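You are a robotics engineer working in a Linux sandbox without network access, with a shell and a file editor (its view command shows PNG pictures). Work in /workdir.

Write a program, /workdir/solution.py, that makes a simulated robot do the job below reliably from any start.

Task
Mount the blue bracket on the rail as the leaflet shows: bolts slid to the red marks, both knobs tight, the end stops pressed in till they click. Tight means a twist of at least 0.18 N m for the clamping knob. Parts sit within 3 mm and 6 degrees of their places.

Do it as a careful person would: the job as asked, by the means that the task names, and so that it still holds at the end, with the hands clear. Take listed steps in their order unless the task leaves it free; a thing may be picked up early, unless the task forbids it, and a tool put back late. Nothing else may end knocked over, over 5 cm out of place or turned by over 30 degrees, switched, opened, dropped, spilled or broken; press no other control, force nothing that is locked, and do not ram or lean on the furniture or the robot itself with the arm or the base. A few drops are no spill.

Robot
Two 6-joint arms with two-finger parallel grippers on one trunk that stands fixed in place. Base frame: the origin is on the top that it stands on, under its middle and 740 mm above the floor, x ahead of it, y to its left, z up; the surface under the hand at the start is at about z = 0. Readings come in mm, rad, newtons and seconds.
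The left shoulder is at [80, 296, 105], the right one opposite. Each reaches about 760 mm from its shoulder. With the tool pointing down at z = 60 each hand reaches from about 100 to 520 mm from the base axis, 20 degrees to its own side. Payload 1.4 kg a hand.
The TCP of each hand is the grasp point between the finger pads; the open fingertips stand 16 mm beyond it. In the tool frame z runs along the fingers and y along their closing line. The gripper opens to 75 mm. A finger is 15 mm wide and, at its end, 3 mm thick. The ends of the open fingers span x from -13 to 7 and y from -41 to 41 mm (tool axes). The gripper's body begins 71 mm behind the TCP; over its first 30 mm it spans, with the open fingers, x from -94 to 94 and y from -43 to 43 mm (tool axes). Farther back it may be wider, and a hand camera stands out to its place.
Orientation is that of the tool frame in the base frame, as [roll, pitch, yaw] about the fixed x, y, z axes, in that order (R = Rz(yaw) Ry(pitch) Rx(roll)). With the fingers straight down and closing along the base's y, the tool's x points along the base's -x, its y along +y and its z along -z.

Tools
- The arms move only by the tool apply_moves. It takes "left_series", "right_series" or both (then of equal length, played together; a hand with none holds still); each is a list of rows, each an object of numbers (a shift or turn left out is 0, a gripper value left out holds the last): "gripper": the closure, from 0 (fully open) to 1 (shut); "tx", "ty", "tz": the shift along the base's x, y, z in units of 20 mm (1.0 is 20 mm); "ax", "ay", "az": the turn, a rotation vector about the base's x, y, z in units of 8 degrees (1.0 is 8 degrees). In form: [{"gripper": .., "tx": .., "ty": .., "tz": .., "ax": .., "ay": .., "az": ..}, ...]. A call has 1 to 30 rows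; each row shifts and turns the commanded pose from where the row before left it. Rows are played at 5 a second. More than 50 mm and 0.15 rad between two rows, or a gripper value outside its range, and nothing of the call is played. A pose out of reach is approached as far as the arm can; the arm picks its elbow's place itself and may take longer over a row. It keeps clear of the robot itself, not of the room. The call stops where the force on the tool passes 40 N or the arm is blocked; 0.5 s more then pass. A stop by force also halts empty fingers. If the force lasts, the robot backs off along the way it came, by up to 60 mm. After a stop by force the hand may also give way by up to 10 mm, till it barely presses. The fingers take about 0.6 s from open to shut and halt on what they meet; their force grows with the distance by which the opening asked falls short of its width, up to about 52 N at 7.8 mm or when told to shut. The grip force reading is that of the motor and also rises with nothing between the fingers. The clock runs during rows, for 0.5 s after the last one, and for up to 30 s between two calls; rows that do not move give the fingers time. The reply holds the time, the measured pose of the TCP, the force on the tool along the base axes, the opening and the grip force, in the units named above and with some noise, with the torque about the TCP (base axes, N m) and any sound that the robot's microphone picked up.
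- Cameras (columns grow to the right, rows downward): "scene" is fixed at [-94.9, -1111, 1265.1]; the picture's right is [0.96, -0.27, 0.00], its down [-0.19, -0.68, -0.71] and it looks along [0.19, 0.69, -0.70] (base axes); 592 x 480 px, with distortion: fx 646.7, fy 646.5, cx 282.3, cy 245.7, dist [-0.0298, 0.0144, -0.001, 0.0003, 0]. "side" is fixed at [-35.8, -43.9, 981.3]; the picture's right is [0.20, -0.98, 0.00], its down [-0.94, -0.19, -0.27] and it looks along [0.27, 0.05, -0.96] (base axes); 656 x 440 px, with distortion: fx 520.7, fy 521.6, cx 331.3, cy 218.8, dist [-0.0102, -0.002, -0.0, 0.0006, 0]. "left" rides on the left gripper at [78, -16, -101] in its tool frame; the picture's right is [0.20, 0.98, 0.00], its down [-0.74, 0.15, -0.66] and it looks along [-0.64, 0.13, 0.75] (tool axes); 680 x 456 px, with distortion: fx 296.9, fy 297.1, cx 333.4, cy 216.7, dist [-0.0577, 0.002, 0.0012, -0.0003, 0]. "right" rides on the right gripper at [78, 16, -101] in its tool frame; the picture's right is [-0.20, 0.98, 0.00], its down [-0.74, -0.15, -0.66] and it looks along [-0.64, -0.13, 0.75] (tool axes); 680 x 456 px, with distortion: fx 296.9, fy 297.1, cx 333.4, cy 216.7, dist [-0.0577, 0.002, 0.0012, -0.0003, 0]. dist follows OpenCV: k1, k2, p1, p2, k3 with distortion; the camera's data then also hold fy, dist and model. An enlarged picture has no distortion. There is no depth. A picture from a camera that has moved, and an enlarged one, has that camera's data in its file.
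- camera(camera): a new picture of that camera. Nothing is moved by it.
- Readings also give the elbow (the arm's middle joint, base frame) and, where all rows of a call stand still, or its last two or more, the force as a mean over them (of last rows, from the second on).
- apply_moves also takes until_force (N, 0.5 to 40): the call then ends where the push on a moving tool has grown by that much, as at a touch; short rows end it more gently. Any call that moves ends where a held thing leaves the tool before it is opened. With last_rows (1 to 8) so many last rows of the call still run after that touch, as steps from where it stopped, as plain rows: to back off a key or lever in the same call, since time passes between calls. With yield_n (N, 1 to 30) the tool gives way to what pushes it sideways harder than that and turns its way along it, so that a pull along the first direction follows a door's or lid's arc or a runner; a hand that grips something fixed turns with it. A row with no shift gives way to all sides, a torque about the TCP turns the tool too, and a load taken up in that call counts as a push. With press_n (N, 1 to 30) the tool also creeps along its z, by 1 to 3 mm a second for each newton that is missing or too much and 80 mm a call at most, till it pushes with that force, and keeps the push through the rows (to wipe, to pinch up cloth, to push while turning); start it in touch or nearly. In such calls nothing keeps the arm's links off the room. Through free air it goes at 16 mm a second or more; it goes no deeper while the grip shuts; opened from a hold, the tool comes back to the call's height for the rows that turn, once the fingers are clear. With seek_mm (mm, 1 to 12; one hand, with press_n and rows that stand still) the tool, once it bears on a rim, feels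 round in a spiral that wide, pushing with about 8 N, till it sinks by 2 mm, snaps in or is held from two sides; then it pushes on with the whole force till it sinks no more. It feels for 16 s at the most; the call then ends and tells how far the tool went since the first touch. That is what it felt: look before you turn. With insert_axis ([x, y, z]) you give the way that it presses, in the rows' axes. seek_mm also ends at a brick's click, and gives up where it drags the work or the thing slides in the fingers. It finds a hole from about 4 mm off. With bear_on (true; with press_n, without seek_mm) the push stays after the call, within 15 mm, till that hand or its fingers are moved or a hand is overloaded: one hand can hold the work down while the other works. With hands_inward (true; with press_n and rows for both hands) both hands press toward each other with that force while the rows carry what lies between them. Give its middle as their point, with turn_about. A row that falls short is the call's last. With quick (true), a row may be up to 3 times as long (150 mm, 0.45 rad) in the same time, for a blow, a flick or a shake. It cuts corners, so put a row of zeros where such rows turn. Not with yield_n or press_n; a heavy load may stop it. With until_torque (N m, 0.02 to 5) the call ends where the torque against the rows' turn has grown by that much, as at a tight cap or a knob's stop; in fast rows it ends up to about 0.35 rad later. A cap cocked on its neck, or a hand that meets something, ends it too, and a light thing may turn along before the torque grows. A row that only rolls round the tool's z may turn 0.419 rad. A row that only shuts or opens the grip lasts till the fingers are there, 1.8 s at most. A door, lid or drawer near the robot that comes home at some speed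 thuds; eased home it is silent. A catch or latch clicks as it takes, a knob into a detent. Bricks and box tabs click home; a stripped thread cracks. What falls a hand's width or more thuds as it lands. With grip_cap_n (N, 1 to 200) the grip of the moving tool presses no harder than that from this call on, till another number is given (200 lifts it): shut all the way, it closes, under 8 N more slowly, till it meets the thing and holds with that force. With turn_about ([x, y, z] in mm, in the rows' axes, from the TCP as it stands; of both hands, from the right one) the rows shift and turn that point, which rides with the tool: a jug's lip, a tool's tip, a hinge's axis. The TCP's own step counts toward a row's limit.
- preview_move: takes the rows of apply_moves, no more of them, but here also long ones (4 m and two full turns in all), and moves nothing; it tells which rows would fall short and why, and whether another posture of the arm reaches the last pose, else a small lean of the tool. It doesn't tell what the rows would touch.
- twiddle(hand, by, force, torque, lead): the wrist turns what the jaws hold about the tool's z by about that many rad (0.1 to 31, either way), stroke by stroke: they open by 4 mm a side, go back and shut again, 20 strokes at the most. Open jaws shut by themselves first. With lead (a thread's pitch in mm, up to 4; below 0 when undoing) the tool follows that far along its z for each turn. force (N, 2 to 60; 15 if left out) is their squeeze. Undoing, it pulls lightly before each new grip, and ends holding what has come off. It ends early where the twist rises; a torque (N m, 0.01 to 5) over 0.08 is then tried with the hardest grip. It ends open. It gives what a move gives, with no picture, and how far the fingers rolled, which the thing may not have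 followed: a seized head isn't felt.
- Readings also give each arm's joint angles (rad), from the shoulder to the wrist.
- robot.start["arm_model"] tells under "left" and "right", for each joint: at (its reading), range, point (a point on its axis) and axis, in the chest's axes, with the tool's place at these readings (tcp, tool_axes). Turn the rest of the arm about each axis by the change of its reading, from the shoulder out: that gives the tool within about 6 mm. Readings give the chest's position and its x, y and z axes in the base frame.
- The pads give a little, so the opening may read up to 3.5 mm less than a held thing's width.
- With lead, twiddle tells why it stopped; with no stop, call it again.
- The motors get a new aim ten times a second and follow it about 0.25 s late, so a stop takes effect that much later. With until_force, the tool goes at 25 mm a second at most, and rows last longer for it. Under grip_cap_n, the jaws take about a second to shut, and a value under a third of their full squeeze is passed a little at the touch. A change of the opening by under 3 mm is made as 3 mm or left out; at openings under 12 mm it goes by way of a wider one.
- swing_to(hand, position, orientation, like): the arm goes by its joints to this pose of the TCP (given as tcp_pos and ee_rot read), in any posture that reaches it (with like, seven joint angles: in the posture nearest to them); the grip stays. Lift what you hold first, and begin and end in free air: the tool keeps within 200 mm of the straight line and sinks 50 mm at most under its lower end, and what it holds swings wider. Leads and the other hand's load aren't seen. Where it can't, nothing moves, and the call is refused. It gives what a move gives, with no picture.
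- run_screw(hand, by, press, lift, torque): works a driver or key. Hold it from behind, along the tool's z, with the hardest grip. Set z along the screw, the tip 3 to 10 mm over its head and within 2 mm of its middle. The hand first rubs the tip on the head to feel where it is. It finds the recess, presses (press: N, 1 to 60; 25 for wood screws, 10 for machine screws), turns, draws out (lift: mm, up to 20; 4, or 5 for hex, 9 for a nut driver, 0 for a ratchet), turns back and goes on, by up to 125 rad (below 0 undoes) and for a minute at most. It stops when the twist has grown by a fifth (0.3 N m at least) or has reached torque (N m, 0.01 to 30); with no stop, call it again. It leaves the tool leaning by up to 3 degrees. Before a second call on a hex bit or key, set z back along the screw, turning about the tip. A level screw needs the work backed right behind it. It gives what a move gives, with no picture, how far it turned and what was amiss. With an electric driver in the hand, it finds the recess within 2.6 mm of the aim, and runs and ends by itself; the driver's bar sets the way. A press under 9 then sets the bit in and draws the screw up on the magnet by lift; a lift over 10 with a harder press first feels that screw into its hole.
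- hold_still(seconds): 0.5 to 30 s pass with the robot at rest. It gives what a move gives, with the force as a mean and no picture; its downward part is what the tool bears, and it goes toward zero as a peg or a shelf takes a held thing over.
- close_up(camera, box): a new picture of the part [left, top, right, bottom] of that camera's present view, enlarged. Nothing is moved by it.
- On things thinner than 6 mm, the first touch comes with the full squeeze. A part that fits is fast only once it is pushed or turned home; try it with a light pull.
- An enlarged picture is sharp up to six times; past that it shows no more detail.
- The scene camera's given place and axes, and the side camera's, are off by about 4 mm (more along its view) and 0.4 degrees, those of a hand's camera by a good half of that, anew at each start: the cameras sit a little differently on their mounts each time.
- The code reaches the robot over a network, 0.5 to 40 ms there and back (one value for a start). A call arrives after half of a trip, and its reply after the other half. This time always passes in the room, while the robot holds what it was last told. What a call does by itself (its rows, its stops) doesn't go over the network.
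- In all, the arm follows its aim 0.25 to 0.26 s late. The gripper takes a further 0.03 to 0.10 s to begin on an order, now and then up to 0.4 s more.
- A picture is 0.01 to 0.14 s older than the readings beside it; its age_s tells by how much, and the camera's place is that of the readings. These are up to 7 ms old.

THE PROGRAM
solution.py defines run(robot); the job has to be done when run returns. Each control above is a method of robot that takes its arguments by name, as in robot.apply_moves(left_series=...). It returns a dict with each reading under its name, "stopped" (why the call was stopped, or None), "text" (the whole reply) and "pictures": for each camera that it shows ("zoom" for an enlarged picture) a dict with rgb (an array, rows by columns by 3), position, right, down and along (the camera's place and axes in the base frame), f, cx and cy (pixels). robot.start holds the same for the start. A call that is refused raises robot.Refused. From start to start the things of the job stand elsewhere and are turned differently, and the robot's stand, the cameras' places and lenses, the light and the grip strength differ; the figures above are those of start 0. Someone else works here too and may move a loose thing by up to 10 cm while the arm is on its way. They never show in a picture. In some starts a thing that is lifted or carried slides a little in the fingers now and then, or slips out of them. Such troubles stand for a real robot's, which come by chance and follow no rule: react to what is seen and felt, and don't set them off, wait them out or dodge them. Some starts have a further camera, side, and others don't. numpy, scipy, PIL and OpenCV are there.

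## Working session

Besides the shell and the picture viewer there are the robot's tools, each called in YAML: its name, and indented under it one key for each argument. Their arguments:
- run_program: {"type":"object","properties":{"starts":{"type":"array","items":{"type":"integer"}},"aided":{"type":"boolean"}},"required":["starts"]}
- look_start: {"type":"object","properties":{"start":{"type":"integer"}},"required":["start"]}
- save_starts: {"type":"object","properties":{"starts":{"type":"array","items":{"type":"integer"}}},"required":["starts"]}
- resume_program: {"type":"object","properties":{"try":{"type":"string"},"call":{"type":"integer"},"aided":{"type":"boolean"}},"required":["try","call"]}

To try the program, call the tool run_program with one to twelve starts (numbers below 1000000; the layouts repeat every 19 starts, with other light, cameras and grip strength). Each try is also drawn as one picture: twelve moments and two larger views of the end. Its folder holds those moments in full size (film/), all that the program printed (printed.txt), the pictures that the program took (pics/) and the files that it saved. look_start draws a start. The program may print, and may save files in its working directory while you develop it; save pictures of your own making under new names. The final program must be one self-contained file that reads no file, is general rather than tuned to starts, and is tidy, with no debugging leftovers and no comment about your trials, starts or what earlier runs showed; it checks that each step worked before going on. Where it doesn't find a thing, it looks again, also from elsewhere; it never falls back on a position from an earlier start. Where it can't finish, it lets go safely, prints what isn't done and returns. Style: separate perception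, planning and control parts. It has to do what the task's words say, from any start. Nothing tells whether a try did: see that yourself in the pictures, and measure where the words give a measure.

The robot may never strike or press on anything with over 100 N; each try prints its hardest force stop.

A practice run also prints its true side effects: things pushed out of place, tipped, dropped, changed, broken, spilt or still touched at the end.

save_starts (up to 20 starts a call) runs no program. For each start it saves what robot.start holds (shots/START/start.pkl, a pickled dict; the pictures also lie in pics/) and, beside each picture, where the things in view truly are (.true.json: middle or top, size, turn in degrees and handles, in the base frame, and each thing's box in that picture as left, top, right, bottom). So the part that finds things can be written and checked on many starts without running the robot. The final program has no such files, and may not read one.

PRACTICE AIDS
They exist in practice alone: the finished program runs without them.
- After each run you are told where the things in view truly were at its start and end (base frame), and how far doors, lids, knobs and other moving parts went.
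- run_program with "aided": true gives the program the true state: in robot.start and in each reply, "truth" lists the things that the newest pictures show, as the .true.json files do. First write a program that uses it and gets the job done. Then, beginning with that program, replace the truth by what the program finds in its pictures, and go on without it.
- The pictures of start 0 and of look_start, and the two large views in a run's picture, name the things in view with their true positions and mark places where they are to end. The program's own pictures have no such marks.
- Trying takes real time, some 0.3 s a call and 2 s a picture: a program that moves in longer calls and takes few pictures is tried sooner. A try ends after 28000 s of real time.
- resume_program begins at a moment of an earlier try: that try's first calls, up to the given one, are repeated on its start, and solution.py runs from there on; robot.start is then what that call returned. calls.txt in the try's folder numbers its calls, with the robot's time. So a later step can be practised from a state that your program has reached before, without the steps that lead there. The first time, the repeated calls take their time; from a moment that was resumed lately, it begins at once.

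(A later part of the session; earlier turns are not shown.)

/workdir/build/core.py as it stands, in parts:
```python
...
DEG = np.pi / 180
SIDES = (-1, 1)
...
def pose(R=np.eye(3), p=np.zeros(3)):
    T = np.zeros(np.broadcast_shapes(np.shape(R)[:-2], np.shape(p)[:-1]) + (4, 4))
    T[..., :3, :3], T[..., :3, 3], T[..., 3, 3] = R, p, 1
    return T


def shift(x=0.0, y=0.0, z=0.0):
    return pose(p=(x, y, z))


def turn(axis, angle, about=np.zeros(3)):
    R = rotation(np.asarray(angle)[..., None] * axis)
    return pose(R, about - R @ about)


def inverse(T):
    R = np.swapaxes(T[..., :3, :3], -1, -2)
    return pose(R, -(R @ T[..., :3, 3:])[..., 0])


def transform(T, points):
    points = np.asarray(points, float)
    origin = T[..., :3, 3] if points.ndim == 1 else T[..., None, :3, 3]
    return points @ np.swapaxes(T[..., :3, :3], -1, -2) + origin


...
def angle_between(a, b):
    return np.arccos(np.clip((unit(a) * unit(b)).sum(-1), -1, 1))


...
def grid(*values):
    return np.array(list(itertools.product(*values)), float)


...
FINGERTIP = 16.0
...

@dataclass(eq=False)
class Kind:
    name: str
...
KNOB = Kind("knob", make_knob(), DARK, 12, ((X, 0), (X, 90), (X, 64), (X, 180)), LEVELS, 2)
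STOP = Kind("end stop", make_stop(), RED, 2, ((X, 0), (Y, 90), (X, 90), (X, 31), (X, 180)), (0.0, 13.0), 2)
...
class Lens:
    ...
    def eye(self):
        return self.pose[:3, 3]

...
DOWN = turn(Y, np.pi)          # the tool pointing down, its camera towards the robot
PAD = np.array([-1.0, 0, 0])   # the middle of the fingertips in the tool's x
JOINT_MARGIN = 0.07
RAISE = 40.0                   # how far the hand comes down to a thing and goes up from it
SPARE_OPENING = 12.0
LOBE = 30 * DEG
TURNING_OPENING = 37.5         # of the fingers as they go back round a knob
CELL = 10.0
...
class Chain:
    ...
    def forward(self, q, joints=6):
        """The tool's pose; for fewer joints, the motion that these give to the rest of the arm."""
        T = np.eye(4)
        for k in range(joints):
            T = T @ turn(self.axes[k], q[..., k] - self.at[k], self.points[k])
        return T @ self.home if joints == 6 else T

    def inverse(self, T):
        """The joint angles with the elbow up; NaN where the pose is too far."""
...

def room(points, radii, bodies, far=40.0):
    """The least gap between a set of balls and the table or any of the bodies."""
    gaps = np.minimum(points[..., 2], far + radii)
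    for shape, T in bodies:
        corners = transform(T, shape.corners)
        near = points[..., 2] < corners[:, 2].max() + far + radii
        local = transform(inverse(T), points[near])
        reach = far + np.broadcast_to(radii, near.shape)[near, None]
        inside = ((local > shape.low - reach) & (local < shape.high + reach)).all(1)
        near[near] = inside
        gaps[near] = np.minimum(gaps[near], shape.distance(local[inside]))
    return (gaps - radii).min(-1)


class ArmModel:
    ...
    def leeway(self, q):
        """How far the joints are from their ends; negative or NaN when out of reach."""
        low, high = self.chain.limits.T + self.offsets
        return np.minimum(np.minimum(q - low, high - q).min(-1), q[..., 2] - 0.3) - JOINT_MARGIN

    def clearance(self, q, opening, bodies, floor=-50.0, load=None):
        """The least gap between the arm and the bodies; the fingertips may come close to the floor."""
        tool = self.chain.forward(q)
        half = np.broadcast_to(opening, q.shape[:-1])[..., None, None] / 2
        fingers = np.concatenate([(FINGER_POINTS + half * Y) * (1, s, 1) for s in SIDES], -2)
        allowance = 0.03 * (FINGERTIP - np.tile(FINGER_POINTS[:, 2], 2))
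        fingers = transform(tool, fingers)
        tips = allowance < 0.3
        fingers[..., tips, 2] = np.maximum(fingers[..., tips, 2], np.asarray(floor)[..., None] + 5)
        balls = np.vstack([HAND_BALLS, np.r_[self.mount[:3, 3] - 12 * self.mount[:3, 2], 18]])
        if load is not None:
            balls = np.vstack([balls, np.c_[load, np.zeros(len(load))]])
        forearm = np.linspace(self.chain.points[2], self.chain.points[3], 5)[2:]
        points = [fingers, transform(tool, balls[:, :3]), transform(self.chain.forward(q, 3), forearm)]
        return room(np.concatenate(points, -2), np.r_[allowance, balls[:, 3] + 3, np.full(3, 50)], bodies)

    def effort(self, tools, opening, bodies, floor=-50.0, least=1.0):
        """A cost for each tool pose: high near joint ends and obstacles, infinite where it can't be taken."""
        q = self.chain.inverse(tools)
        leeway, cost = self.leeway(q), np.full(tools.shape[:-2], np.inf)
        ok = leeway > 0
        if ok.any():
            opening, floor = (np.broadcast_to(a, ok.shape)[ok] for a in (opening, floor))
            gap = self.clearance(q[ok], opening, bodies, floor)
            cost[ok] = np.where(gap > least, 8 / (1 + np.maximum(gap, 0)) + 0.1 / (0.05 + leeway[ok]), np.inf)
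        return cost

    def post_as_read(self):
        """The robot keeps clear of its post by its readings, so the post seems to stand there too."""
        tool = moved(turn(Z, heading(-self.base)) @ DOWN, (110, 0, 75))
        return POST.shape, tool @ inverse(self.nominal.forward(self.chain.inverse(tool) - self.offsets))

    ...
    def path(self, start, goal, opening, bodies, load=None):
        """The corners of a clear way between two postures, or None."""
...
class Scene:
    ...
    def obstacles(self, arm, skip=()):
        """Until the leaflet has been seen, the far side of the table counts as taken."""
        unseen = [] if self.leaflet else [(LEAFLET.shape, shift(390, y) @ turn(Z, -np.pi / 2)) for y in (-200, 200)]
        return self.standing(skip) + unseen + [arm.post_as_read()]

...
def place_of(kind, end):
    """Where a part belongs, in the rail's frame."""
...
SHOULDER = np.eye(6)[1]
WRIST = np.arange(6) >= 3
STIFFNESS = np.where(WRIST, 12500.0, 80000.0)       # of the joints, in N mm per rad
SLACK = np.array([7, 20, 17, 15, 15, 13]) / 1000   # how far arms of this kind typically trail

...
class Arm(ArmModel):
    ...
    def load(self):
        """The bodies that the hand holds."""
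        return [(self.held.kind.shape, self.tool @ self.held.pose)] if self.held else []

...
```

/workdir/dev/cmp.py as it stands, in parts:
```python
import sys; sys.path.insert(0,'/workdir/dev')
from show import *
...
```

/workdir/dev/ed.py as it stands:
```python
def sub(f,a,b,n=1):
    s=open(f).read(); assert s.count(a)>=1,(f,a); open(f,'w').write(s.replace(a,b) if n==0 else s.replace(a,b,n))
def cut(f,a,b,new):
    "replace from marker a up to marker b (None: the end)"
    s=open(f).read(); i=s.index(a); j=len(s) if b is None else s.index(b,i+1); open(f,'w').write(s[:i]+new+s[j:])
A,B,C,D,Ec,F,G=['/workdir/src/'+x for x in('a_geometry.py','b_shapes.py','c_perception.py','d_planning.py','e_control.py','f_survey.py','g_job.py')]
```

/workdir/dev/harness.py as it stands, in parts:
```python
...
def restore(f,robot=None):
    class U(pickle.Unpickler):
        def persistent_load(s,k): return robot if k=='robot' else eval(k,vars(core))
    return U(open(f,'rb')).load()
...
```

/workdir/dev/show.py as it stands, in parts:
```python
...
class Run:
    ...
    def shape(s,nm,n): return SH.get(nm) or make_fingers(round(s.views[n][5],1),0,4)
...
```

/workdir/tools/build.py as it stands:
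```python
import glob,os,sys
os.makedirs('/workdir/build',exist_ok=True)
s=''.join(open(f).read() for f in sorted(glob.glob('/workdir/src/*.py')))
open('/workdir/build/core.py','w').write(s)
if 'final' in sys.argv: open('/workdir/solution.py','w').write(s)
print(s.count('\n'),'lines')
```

```bash
cd /workdir
cat > tmp/e.py <<'EOF'
import sys; sys.path.insert(0,'/workdir/dev')
from ed import *
sub(D,'''def room(points, radii, bodies, far=40.0):
    """The least gap between a set of balls and the table or any of the bodies."""
    gaps = np.minimum(points[..., 2], far + radii)''','''def room(points, radii, bodies, table=0.0, far=40.0):
    """The least gap between a set of balls and the table or any of the bodies."""
    gaps = np.minimum(points[..., 2] - table, far + radii)''')
sub(D,"def clearance(self, q, opening, bodies, floor=-50.0, load=None):","def clearance(self, q, opening, bodies, floor=-500.0, load=None, table=0.0):")
sub(D,"np.full(3, 50)], bodies)","np.full(3, 50)], bodies, table)")
sub(D,"floor=-50.0, least=1.0","floor=-500.0, least=1.0")
sub(D,"    def post_as_read(self):",'''    def levers(self, q):
        """How fast the fingertips sink as each joint turns."""
        tips = [transform(self.chain.forward(q[..., None, :] + d), (0, 0, FINGERTIP)) for d in (np.zeros(6), 0.001 * np.eye(6))]
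        return (tips[0] - tips[1])[..., 2] / 0.001

    def post_as_read(self):''')
sub(Ec,"WRIST = np.arange(6) >= 3\nSTIFFNESS = np.where(WRIST, 12500.0, 80000.0)       # of the joints, in N mm per rad\n","")
sub(D,"JOINT_MARGIN = 0.07\n","JOINT_MARGIN = 0.07\nWRIST = np.arange(6) >= 3\nSTIFFNESS = np.where(WRIST, 12500.0, 80000.0)   # of the joints, in N mm per rad\nHARDEST_PUSH = 30.0\n")
sub(D,"@dataclass\nclass Transfer:",'''def plan_presses(scene, arms, end):
    """Arms and tool poses in the rail's frame, best first, to press an end stop with the shut fingertips.

    A soft arm pushes by a command far past the touch, and that command too has to clear the robot's post.
    """
    yaw, pitch, roll = grid(np.arange(0, 360, 15), (-12, 0, 12), (-12, 0, 12)).T * DEG
    top = transform(scene.mounted[STOP, end], STOP.shape.high * Z)
    tools = pose(p=top) @ turn(Z, yaw) @ DOWN @ turn(Y, pitch) @ turn(X, roll) @ shift(z=-FINGERTIP)
    plans = []
    for arm in arms:
        bodies = scene.obstacles(arm, [(STOP, end)])
        cost = sum(arm.effort(scene.rail @ shift(z=z) @ tools, 0, bodies, least=4) for z in (0, RAISE))
        for k in np.flatnonzero(np.isfinite(cost)):
            q = arm.chain.inverse(scene.rail @ tools[k])
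            command = q + HARDEST_PUSH * arm.levers(q) / STIFFNESS
            gap = arm.clearance(command, 0, [arm.post_as_read()], table=-500)
            if arm.leeway(command) > 0:
                plans.append((cost[k] + 25 * (pitch[k] ** 2 + roll[k] ** 2) + 0.3 * max(20 - gap, 0), arm, tools[k], gap))
    return [plan for plan in sorted(plans, key=lambda plan: plan[0])]


@dataclass
class Transfer:''')
EOF
python tmp/e.py && python tools/build.py && cat > tmp/t.py <<'EOF'
import sys,json,glob; sys.path.insert(0,'/workdir/dev')
from harness import *
from core import *
s=restore('/workdir/runs/025_start0/stop_in.pkl'); a=s.active; q=a.joints; L=a.levers(q)
print(L)
for F in (0,12,15,18,21,30):
    c=q+F*L/STIFFNESS+np.clip(L/30,-1,1)*a.slack
    print(F,a.clearance(c,32,[a.post_as_read()],table=-500),a.chain.forward(c)[:3,3])
sc=s.scene; sc.loose=[]
for e in SIDES: sc.mounted[STOP,e]=place_of(STOP,e); sc.mounted[KNOB,e]=place_of(KNOB,e)
for n in range(19):
    t=json.load(open(glob.glob(f'/workdir/shots/{n}/pics/*scene.true.json')[0]))
    t=t if isinstance(t,list) else t.get('things',t)
    r=[x for x in t if 'slotted' in x['name']][0]
    yaw=[v for k,v in r.items() if 'turn' in k][0]
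    sc.rail=shift(*r['middle'][:2])@turn(Z,yaw*DEG); out=[]
    for e in SIDES:
        t0=time.time(); p=plan_presses(sc,s.arms,e); b=p[0]
        out.append('%s %s cost %.1f gap %.0f lean %.0f n%d %.1fs'%(transform(sc.rail,(78*e,0,0))[:2],b[1].side,b[0],b[3],angle_between(b[2][:3,2],-Z)/DEG,len(p),time.time()-t0))
    print(n,*out,sep=' | ')
EOF
python tmp/t.py
```

```text
1811 lines
[  3.7 337.2 247.7  -0.6 -42.2  -0.6]
0 36.47064129102618 [115.8  42.5  61.4]
12 20.59436273029041 [107.8  29.   35.1]
15 15.694019762006006 [105.7  25.2  28.9]
18 10.887102942839745 [103.6  21.4  22.8]
21 6.17469613181825 [101.5  17.4  16.8]
30 -1.6559051665347368 [95.2  4.9 -0.4]Traceback (most recent call last):
  File "/workdir/tmp/t.py", line 15, in <module>
    yaw=[v for k,v in r.items() if 'turn' in k][0]
        ~~~~~~~~~~~~~~~~~~~~~~~~~~~~~~~~~~~~~~~^^^
IndexError: list index out of range
```

```bash
cd /workdir && cat dev/truth.py; sed -n 1,43p dev/p1.py; python -c "
import json,glob
t=json.load(open(glob.glob('/workdir/shots/0/pics/*scene.true.json')[0])); print(str(t)[:600])"
```

```text
import json,glob,numpy as np
def truth(i):
    seen={}
    for f in glob.glob(f'/workdir/shots/{i}/pics/*.true.json'):
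        d=json.load(open(f)); d=d['things'] if isinstance(d,dict) and 'things' in d else d
        for t in d: seen[(t['name'],tuple(t.get('centre',t.get('top',[]))))]=t
    return list(seen.values())
import sys,pickle,time; sys.path[:0]=['/workdir/build','/workdir/dev']
from core import *
from truth import truth
np.set_printoptions(precision=1,suppress=True,linewidth=170)
KIND={'short slot bolt':BOLT,'gold washer':WASHER,'clamping knob':KNOB,'end stop':STOP,'angle bracket':BRACKET,'slotted rail':RAIL,'short bolt board':BOARDS[0],'bracket board':BOARDS[1]}
def world(i):
    s=pickle.load(open(f'/workdir/shots/{i}/start.pkl','rb')); arms=[]
    for h in('left','right'):
        T=pose(Rotation.from_euler('xyz',s[h+'_ee_rot']).as_matrix(),s[h+'_tcp_pos']); a=ArmModel(Chain(s,h),inverse(T)@stated_pose(s['pictures'][h])); a.side=h; arms.append(a)
    sc=Scene(arms)
    for t in truth(i):
        if 'size' not in t: continue
        yaw=t['yaw']*DEG; c=np.array(t['centre'])
        if t['name']=='rail leaflet': sc.leaflet=Thing(LEAFLET,shift(*c[:2])@turn(Z,yaw)@shift(y=-96)); continue
        k=KIND[t['name']]
        if k is RAIL: sc.rail=shift(*c[:2])@turn(Z,yaw)
        elif k in BOARDS: sc.boards.append(Thing(k,shift(*c[:2])@turn(Z,yaw)))
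        else:
            rest=min(k.rests,key=lambda r:abs(abs(r[1])-t['tilt'])); z=t['foot_top_z'][0]; z=0 if z<6 else z
            sc.loose.append(Thing(k,k.resting(rest,yaw,(c[0],c[1],z)))); sc.loose[-1].tilt=t['tilt']
    sc.bare=(CELLS[...,0]>50)&(CELLS[...,0]<460)&(abs(CELLS[...,1])<520)
    return sc,arms
if __name__=='__main__':
  sc,arms=world(0); ch=arms[0].chain; q=np.random.default_rng(0).uniform([-1.5,-.5,.6,-1.4,.3,-2],[1.5,1.2,2.5,1.4,2.8,2],(1000,6)); e=abs(ch.inverse(ch.forward(q))-q).max(1); print('ik',np.percentile(e,[50,90,99])*1000)
  for a in arms: print(a.chain.forward(a.ready(0))[:3,3],a.chain.forward(a.ready(1.3))[:3,3])
  for i in map(int,sys.argv[1:]):
    sc,arms=world(i); out=[]; t0=time.time()
    for k in PARTS:
        ends=[1] if k is BRACKET else [-1,1]
        for p in [p for p in sc.loose if p.kind is k]:
            o=k.name[:4]+(str(p.tilt) if p.tilt else '')+':'
            for _ in range(5):
                t=plan_transfer(sc,arms,p,ends)
                if t is None: o+='NONE'; break
                lean=angle_between((p.pose@t.grasp)[:3,2],-Z)/DEG
                o+='%s%.0f'%(t.arm.side[0].upper(),t.cost)+('/%.0f'%lean if lean>5 else '')
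                if t.relay is None: ends.remove(t.end); sc.mounted[k,t.end]=place_of(k,t.end); break
                T=t.relay@inverse(t.grasp); 
                rest=min(k.rests[:2],key=lambda r:abs(abs(r[1])*DEG-angle_between(T[:3,2],Z)))
                zz=Z if rest[1]==0 else unit(T[:3,2]*(1,1,0))*np.sin(rest[1]*DEG)+Z*np.cos(rest[1]*DEG)
                T=pose(aligning(T[:3,2],zz)@T[:3,:3],T[:3,3]); p.pose=moved(T,-Z*transform(T,k.shape.corners)[:,2].min()); o+='>(%d,%d,%d)'%(*p.centre[:2],rest[1])
            sc.loose.remove(p); out.append(o)
    print(i,'%.0fs'%(time.time()-t0),' '.join(out),flush=True)
{'time_s': 0.0, 'things': [{'name': 'slotted rail', 'centre': [198.0, 47.0, 27.0], 'size': [250.0, 85.0, 54.0], 'yaw': 179.0, 'tilt': 0, 'foot_top_z': [0.0, 54.0], 'box': [216, 247, 283, 290]}, {'name': 'angle bracket', 'centre': [297.0, -205.0, 35.0], 'size': [116.0, 52.0, 46.0], 'yaw': -90.0, 'tilt': 0, 'foot_top_z': [12.0, 58.0], 'box': [313, 311, 349, 353]}, {'name': 'short slot bolt', 'centre': [326.0, 322.0, 28.0], 'size': [13.0, 24.0, 32.0], 'yaw': 74.0, 'tilt': 0, 'foot_top_z': [12.0, 44.0], 'box': [279, 187, 287, 197]}, {'name': 'gold washer', 'centre': [226.0, 305.0, 23.0], 'size': [
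```

```bash
cd /workdir && ls && wc -l src/*.py
```

```text
build
dev
pics
runs
shots
solution.py
src
start0
tmp
tools
view
  197 src/a_geometry.py
  152 src/b_shapes.py
  346 src/c_perception.py
  435 src/d_planning.py
  237 src/e_control.py
  180 src/f_survey.py
  264 src/g_job.py
 1811 total
```

```bash
cd /workdir && cat src/a_geometry.py src/b_shapes.py
```

```text
"""Mount the blue bracket on the slotted rail as the leaflet shows.

Lengths are in mm, angles in rad, poses are 4x4 matrices in the base frame.
The file has five parts: geometry, perception, planning, control and the job.
"""
import copy
import itertools
from dataclasses import dataclass
from functools import lru_cache

import cv2
import numpy as np
from scipy.optimize import least_squares
from scipy.spatial import ConvexHull
from scipy.spatial.transform import Rotation
from scipy.special import expit

# =============================================================================
# GEOMETRY: poses, solids and the shapes of the things
# =============================================================================

X, Y, Z = np.eye(3)
DEG = np.pi / 180
SIDES = (-1, 1)


def length(v):
    return np.linalg.norm(v, axis=-1)


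def unit(v):
    return v / np.maximum(length(v), 1e-12)[..., None]


def rotation(vector):
    """The matrix of a rotation vector, or of each in an array of them."""
    vector = np.asarray(vector, float)
    angle = length(vector)[..., None, None]
    K = np.cross(np.eye(3), unit(vector)[..., None, :])
    return np.eye(3) + np.sin(angle) * K + (1 - np.cos(angle)) * K @ K


def pose(R=np.eye(3), p=np.zeros(3)):
    T = np.zeros(np.broadcast_shapes(np.shape(R)[:-2], np.shape(p)[:-1]) + (4, 4))
    T[..., :3, :3], T[..., :3, 3], T[..., 3, 3] = R, p, 1
    return T


def shift(x=0.0, y=0.0, z=0.0):
    return pose(p=(x, y, z))


def turn(axis, angle, about=np.zeros(3)):
    R = rotation(np.asarray(angle)[..., None] * axis)
    return pose(R, about - R @ about)


def inverse(T):
    R = np.swapaxes(T[..., :3, :3], -1, -2)
    return pose(R, -(R @ T[..., :3, 3:])[..., 0])


def transform(T, points):
    points = np.asarray(points, float)
    origin = T[..., :3, 3] if points.ndim == 1 else T[..., None, :3, 3]
    return points @ np.swapaxes(T[..., :3, :3], -1, -2) + origin


def moved(T, vector):
    return pose(T[..., :3, :3], T[..., :3, 3] + vector)


def nudged(T, twist):
    """T shifted by twist[:3] and turned about its own origin by twist[3:], in outer axes."""
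    return pose(rotation(twist[..., 3:]) @ T[:3, :3], T[:3, 3] + twist[..., :3])


def difference(A, B):
    """The twist that nudges B onto A."""
    turned = Rotation.from_matrix(A[..., :3, :3] @ np.swapaxes(B[..., :3, :3], -1, -2)).as_rotvec()
    return np.concatenate([A[..., :3, 3] - B[..., :3, 3], turned], -1)


def flattened(T):
    """The pose put upright on the table."""
    return shift(*T[:2, 3]) @ turn(Z, heading(T[:3, 0]))


def heading(v):
    return np.arctan2(v[..., 1], v[..., 0])


def wrapped(angle, period=2 * np.pi):
    return (angle + period / 2) % period - period / 2


def angle_between(a, b):
    return np.arccos(np.clip((unit(a) * unit(b)).sum(-1), -1, 1))


def angle_about(axis, a, b):
    """The turn about a unit axis that takes direction a nearest to direction b."""
    return np.arctan2(np.cross(a, b) @ axis, (a * b).sum(-1) - (a @ axis) * (b @ axis))


def aligning(a, b):
    """The smallest rotation that takes direction a to direction b."""
    return rotation(unit(np.cross(a, b)) * angle_between(a, b))


def grid(*values):
    return np.array(list(itertools.product(*values)), float)


def rounded_box(x, y, z, radius):
    """A box whose edges are bevelled, as a stand-in for rounded ones."""
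    inner = [np.array(sorted(side)) + (radius, -radius) for side in (x, y, z)]
    return np.vstack([grid(*[side if i == k else inner[i] for i, side in enumerate((x, y, z))])
                      for k in range(3)])


def rings(profile, angles):
    """Points at these angles about z, for each (radius, z) of the profile."""
    return np.array([(r * np.cos(a), r * np.sin(a), z) for r, z in profile for a in angles])


def lathe(profile, sides=24):
    grow = 2 / (1 + np.cos(np.pi / sides))
    return rings([(grow * r, z) for r, z in profile], np.arange(sides) * 2 * np.pi / sides)


def prism(outline, heights):
    return np.array([(x, y, z) for z in heights for x, y in outline], float)


class Solid:
    """A convex solid of one colour: its planes and its edges."""

    def __init__(self, corners, colour=None):
        self.corners, self.colour = np.asarray(corners, float), colour
        hull = ConvexHull(self.corners)
        normals = hull.equations[:, :3]
        face = np.argmax(normals @ normals.T > 1 - 1e-7, axis=1)
        self.planes = hull.equations[np.unique(face)]
        edges = [(*np.delete(hull.simplices[i], k), i, j)
                 for i in range(len(face)) for k, j in enumerate(hull.neighbors[i])
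                 if i < j and face[i] != face[j]]
        a, b, i, j = np.array(edges).T
        self.edges = self.corners[np.c_[a, b]]
        self.edge_normals = normals[np.c_[i, j]]

    def span(self, origin, rays):
        """Where unit rays from one point enter and leave the solid, and its normals there."""
        slope = rays @ self.planes[:, :3].T
        slope[slope == 0] = 1e-12
        t = -(self.planes[:, :3] @ origin + self.planes[:, 3]) / slope
        t_in, t_out = np.where(slope < 0, t, -np.inf), np.where(slope > 0, t, np.inf)
        return t_in.max(1), t_out.min(1), self.planes[t_in.argmax(1), :3], self.planes[t_out.argmin(1), :3]


class Shape:
    """A rigid thing: a union of convex solids less some convex holes."""

    def __init__(self, solids, holes=()):
        self.solids, self.holes = list(solids), list(holes)
        both = self.solids + self.holes
        self.edges = np.vstack([s.edges for s in both])
        self.edge_normals = np.vstack([s.edge_normals for s in both])
        self.edge_of_hole = np.concatenate([np.full(len(s.edges), s in self.holes) for s in both])
        self.corners = np.vstack([s.corners for s in self.solids])
        self.low, self.high = self.corners.min(0), self.corners.max(0)
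        self.centre = (self.low + self.high) / 2
        self.radius = length(self.corners - self.centre).max()

    def cast(self, origin, rays):
        """For unit rays from one point: distance, surface normal and colour of the first hit."""
        n = len(rays)
        depth, normal, colour = np.full(n, np.inf), np.zeros((n, 3)), np.zeros(n, int)
        to_centre = self.centre - origin
        near = np.flatnonzero(to_centre @ to_centre - (rays @ to_centre) ** 2 < self.radius ** 2)
        if not len(near):
            return depth, normal, colour
        holes = [hole.span(origin, rays[near]) for hole in self.holes]
        for solid in self.solids:
            t_in, t_out, facing, _ = solid.span(origin, rays[near])
            for hole_in, hole_out, _, hole_normal in holes:
                inside = (hole_in <= t_in) & (t_in < hole_out)
                t_in = np.where(inside, hole_out, t_in)
                facing = np.where(inside[:, None], -hole_normal, facing)
            hit = (t_in < t_out) & (t_in > 0) & (t_in < depth[near])
            where = near[hit]
            depth[where], normal[where], colour[where] = t_in[hit], facing[hit], solid.colour
        return depth, normal, colour

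    def distance(self, points):
        """A lower bound of the points' distances from the shape; negative inside."""
        return np.min([(points @ s.planes[:, :3].T + s.planes[:, 3]).max(1) for s in self.solids], 0)


UNKNOWN, DARK, METAL, BLUE, RED, GOLD, BROWN, WOOD = range(8)

# The rail's frame: origin under the middle of its base, x along the slot, the stripe towards -y.
SLOT_END, SLOT_FLOOR, SLOT_ROOF, RAIL_TOP = 90.0, 41.4, 49.75, 54.0
MARK, STOP_PLACE, LANDING = 38.0, 78.0, 104.0
BOARD_TOP, STAND_TOP = 12.0, 21.0
BOLT_HEAD, BOLT_LENGTH, PLATE, WASHER_HEIGHT, KNOB_HEIGHT, TAB = 7.0, 32.0, 4.8, 4.0, 24.0, 7.0
PITCH = 1.5
FULL_OPENING = 75.0


def make_rail():
    solids = [Solid(rounded_box((-124.8, 124.8), (-42.2, 42.2), (0, 14.3), 1.6), DARK),
              Solid(grid((-110, 110), (-39, -28.8), (13, 14.35)), GOLD)]
    solids += [Solid(grid((s * SLOT_END, s * 115.7), (-22.3, 22.3), (13, SLOT_FLOOR)), DARK) for s in SIDES]
    solids += [Solid(grid((-SLOT_END, SLOT_END), (-22.4, 22.4), (13, SLOT_FLOOR)), METAL)]
    for s in SIDES:
        lip = [(e * x, s * y) for e in SIDES for x, y in ((SLOT_END, 22.4), (SLOT_END, 7.5), (86, 5.5))]
        solids += [Solid(grid((-SLOT_END, SLOT_END), (s * 14.3, s * 22.4), (SLOT_FLOOR - 1, 50)), METAL),
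                   Solid(prism(lip, (SLOT_ROOF, RAIL_TOP)), METAL)]
    solids += [Solid(grid((s * MARK - 2, s * MARK + 2), (-22.45, -7.5), (53, RAIL_TOP + 0.05)), RED) for s in SIDES]
    return Shape(solids)


def make_bolt():
    return Shape([Solid(grid((-6.45, 6.45), (-11.9, 11.9), (0, BOLT_HEAD - 0.3)), METAL),
                  Solid(lathe([(5, BOLT_HEAD - 1), (5, BOLT_LENGTH - 2), (3.6, BOLT_LENGTH)]), METAL)])


def make_bracket():
    wall = [(s * x, y, z) for s in SIDES for x, z in ((58, 0), (58, 8), (18, 46)) for y in (26.5, 31.6)]
    corner = rings([(3.7, 0)], np.linspace(0, np.pi / 2, 4))[:, :2] + (5.3, 2.2)
    hole = np.vstack([corner * signs for signs in grid(SIDES, SIDES)])
    return Shape([Solid(grid((-58, 58), (-20, 31.6), (0, PLATE)), BLUE), Solid(wall, BLUE)],
                 [Solid(prism(hole + (s * MARK, 0), (-0.01, PLATE + 0.01))) for s in SIDES])


def make_washer():
    return Shape([Solid(lathe([(11.7, 0), (12.1, 0.4), (12.1, 3.6), (11.7, WASHER_HEIGHT)], 32), GOLD)],
                 [Solid(lathe([(5.3, -0.01), (5.3, WASHER_HEIGHT + 0.01)]))])


def make_knob():
    """A hub under a star of twelve lobes, which is made of two hexagons."""
    lobes = grid(np.arange(6) * 60 * DEG, (-0.03, 0.03)).sum(1)
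    profile = [(9.6, 8.5), (16.3, 12.1), (16.3, KNOB_HEIGHT - 0.5)]
    return Shape([Solid(lathe([(9.6, 0), (9.6, 9.5)]), DARK)]
                 + [Solid(rings(profile, lobes + phase * DEG), DARK) for phase in (15, 45)],
                 [Solid(lathe([(5.35, -0.01), (5.35, KNOB_HEIGHT)]))])


def make_stop():
    """The origin is under the block, where it bears on the rail; the tab hangs below."""
    tab = np.vstack([grid((-6, 6), (-5.1, 5.1), (1, -4.8)), grid((-6, 6), (-3.9, 3.9), (-TAB,))])
    return Shape([Solid(tab, RED), Solid(rounded_box((-7, 7), (-16, 16), (0, 15), 0.95), RED)])


def make_board(half_length, half_width):
    return Shape([Solid(grid((-half_length, half_length), (-half_width, half_width), (0, BOARD_TOP)), BROWN)])


def make_leaflet():
    """The leaning sheet with its stand; x runs along its lower edge, y away from its face."""
    return Shape([Solid([(x, y, z) for x in (-210, 210) for y, z in ((0, 0), (153, 265), (193, 0))], METAL)])


def make_leaflet_foot():
    """How the leaflet's lower edge looks: paper with bare wood before and beside it."""
    return Shape([Solid(grid((-240, 240), (-30, 40), (-1, 0)), WOOD),
                  Solid([(x, y, z) for x in (-210, 210) for y, z in ((0, 0), (25, 43), (27, 0))], METAL)])


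def make_post():
    pole = np.vstack([lathe([(22, 0)], 12) + end for end in ((0, 0, 60), (-150, 0, 520))])
    return Shape([Solid(lathe([(46, 0), (46, 36)], 12), METAL), Solid(lathe([(32, 0), (32, 78)], 12), DARK),
                  Solid(pole, DARK)])


# A finger in the tool frame, cut by cut: z, its span in x, its inner and outer face in y.
FINGER_CUTS = np.array([
    (16, -1.8, 2.2, 0, 1.6), (14.5, -6.8, 6.2, 0, 2.6), (-2.3, -20.5, 5.4, 0, 5.8),
    (-20, -35, 7.4, 1.1, 9), (-35, -47, 8.5, 1.9, 15), (-48, -61.5, 8.1, 2.6, 20.4),
    (-57, -91, 7, 3, 25), (-70, -91, 7, 2.5, 22)])
FINGERTIP = 16.0


@lru_cache(maxsize=32)
def make_fingers(opening, first=0, last=len(FINGER_CUTS) - 1):
    solids = []
    for s in SIDES:
        cuts = [grid((x0, x1), s * (opening / 2 + np.array([y0, y1])), (z,))
                for z, x0, x1, y0, y1 in FINGER_CUTS[first:last + 1]]
        solids += [Solid(np.vstack(pair), DARK) for pair in zip(cuts, cuts[1:])]
    return Shape(solids)


PALM = Shape([Solid(grid((-94, 12), (-48, 48), (-62, -95)), DARK)])


@dataclass(eq=False)
class Kind:
    name: str
    shape: Shape
    colour: int
    folds: int = 1             # how many turns about z leave it the same
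    rests: tuple = ((X, 0),)   # the ways it lies on a flat top, as an axis and degrees of tilt
    heights: tuple = (0.0,)    # of what it may lie on
    count: int = 1

    def alike(self):
        """The turns that leave it the same."""
        return turn(Z, np.arange(self.folds) * 2 * np.pi / self.folds)

    def resting(self, rest, yaw, place):
        """Its pose when it lies in that way with its middle over a point of a top."""
        T = turn(Z, yaw) @ turn(rest[0], rest[1] * DEG)
        centre, lowest = transform(T, self.shape.centre), transform(T, self.shape.corners)[:, 2].min()
        return moved(T, np.asarray(place) - (centre[0], centre[1], lowest))


LEVELS = (0.0, BOARD_TOP)
RAIL = Kind("rail", make_rail(), DARK)
BOLT = Kind("bolt", make_bolt(), METAL, 2, ((X, 0), (Y, 93.7), (X, 106.7)), LEVELS, 2)
BRACKET = Kind("bracket", make_bracket(), BLUE, 1, ((X, 0), (X, -90), (X, 134.7)), LEVELS)
WASHER = Kind("washer", make_washer(), GOLD, 24, ((X, 0),), LEVELS + (STAND_TOP,), 2)
KNOB = Kind("knob", make_knob(), DARK, 12, ((X, 0), (X, 90), (X, 64), (X, 180)), LEVELS, 2)
STOP = Kind("end stop", make_stop(), RED, 2, ((X, 0), (Y, 90), (X, 90), (X, 31), (X, 180)), (0.0, 13.0), 2)
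PARTS = (BOLT, BRACKET, WASHER, KNOB, STOP)
BOARDS = (Kind("bolt board", make_board(100, 60), BROWN, 2), Kind("bracket board", make_board(105, 65), BROWN, 2))
LEAFLET = Kind("leaflet", make_leaflet(), METAL)
LEAFLET_FOOT = Kind("leaflet's foot", make_leaflet_foot(), METAL)
POST = Kind("post", make_post(), DARK)
FOOT = Kind("arm's foot", Shape([Solid(lathe([(62, 0), (62, 190)], 10), DARK),
                                 Solid(grid((-48, 48), (-110, 110), (0, 8)), DARK)]), DARK)
STANDS = {WASHER: Kind("washer stand", Shape([Solid(lathe([(8, -9), (8, 0), (3, 3)], 8), BROWN)]), BROWN),
          STOP: Kind("stop holder", Shape([Solid(grid((-8, 8), (-13, 13), (-8, 0)), BROWN)]), BROWN)}


@dataclass(eq=False)
class Thing:
    kind: Kind
    pose: np.ndarray

    @property
    def body(self):
        return self.kind.shape, self.pose

    @property
    def centre(self):
        return transform(self.pose, self.kind.shape.centre)
```

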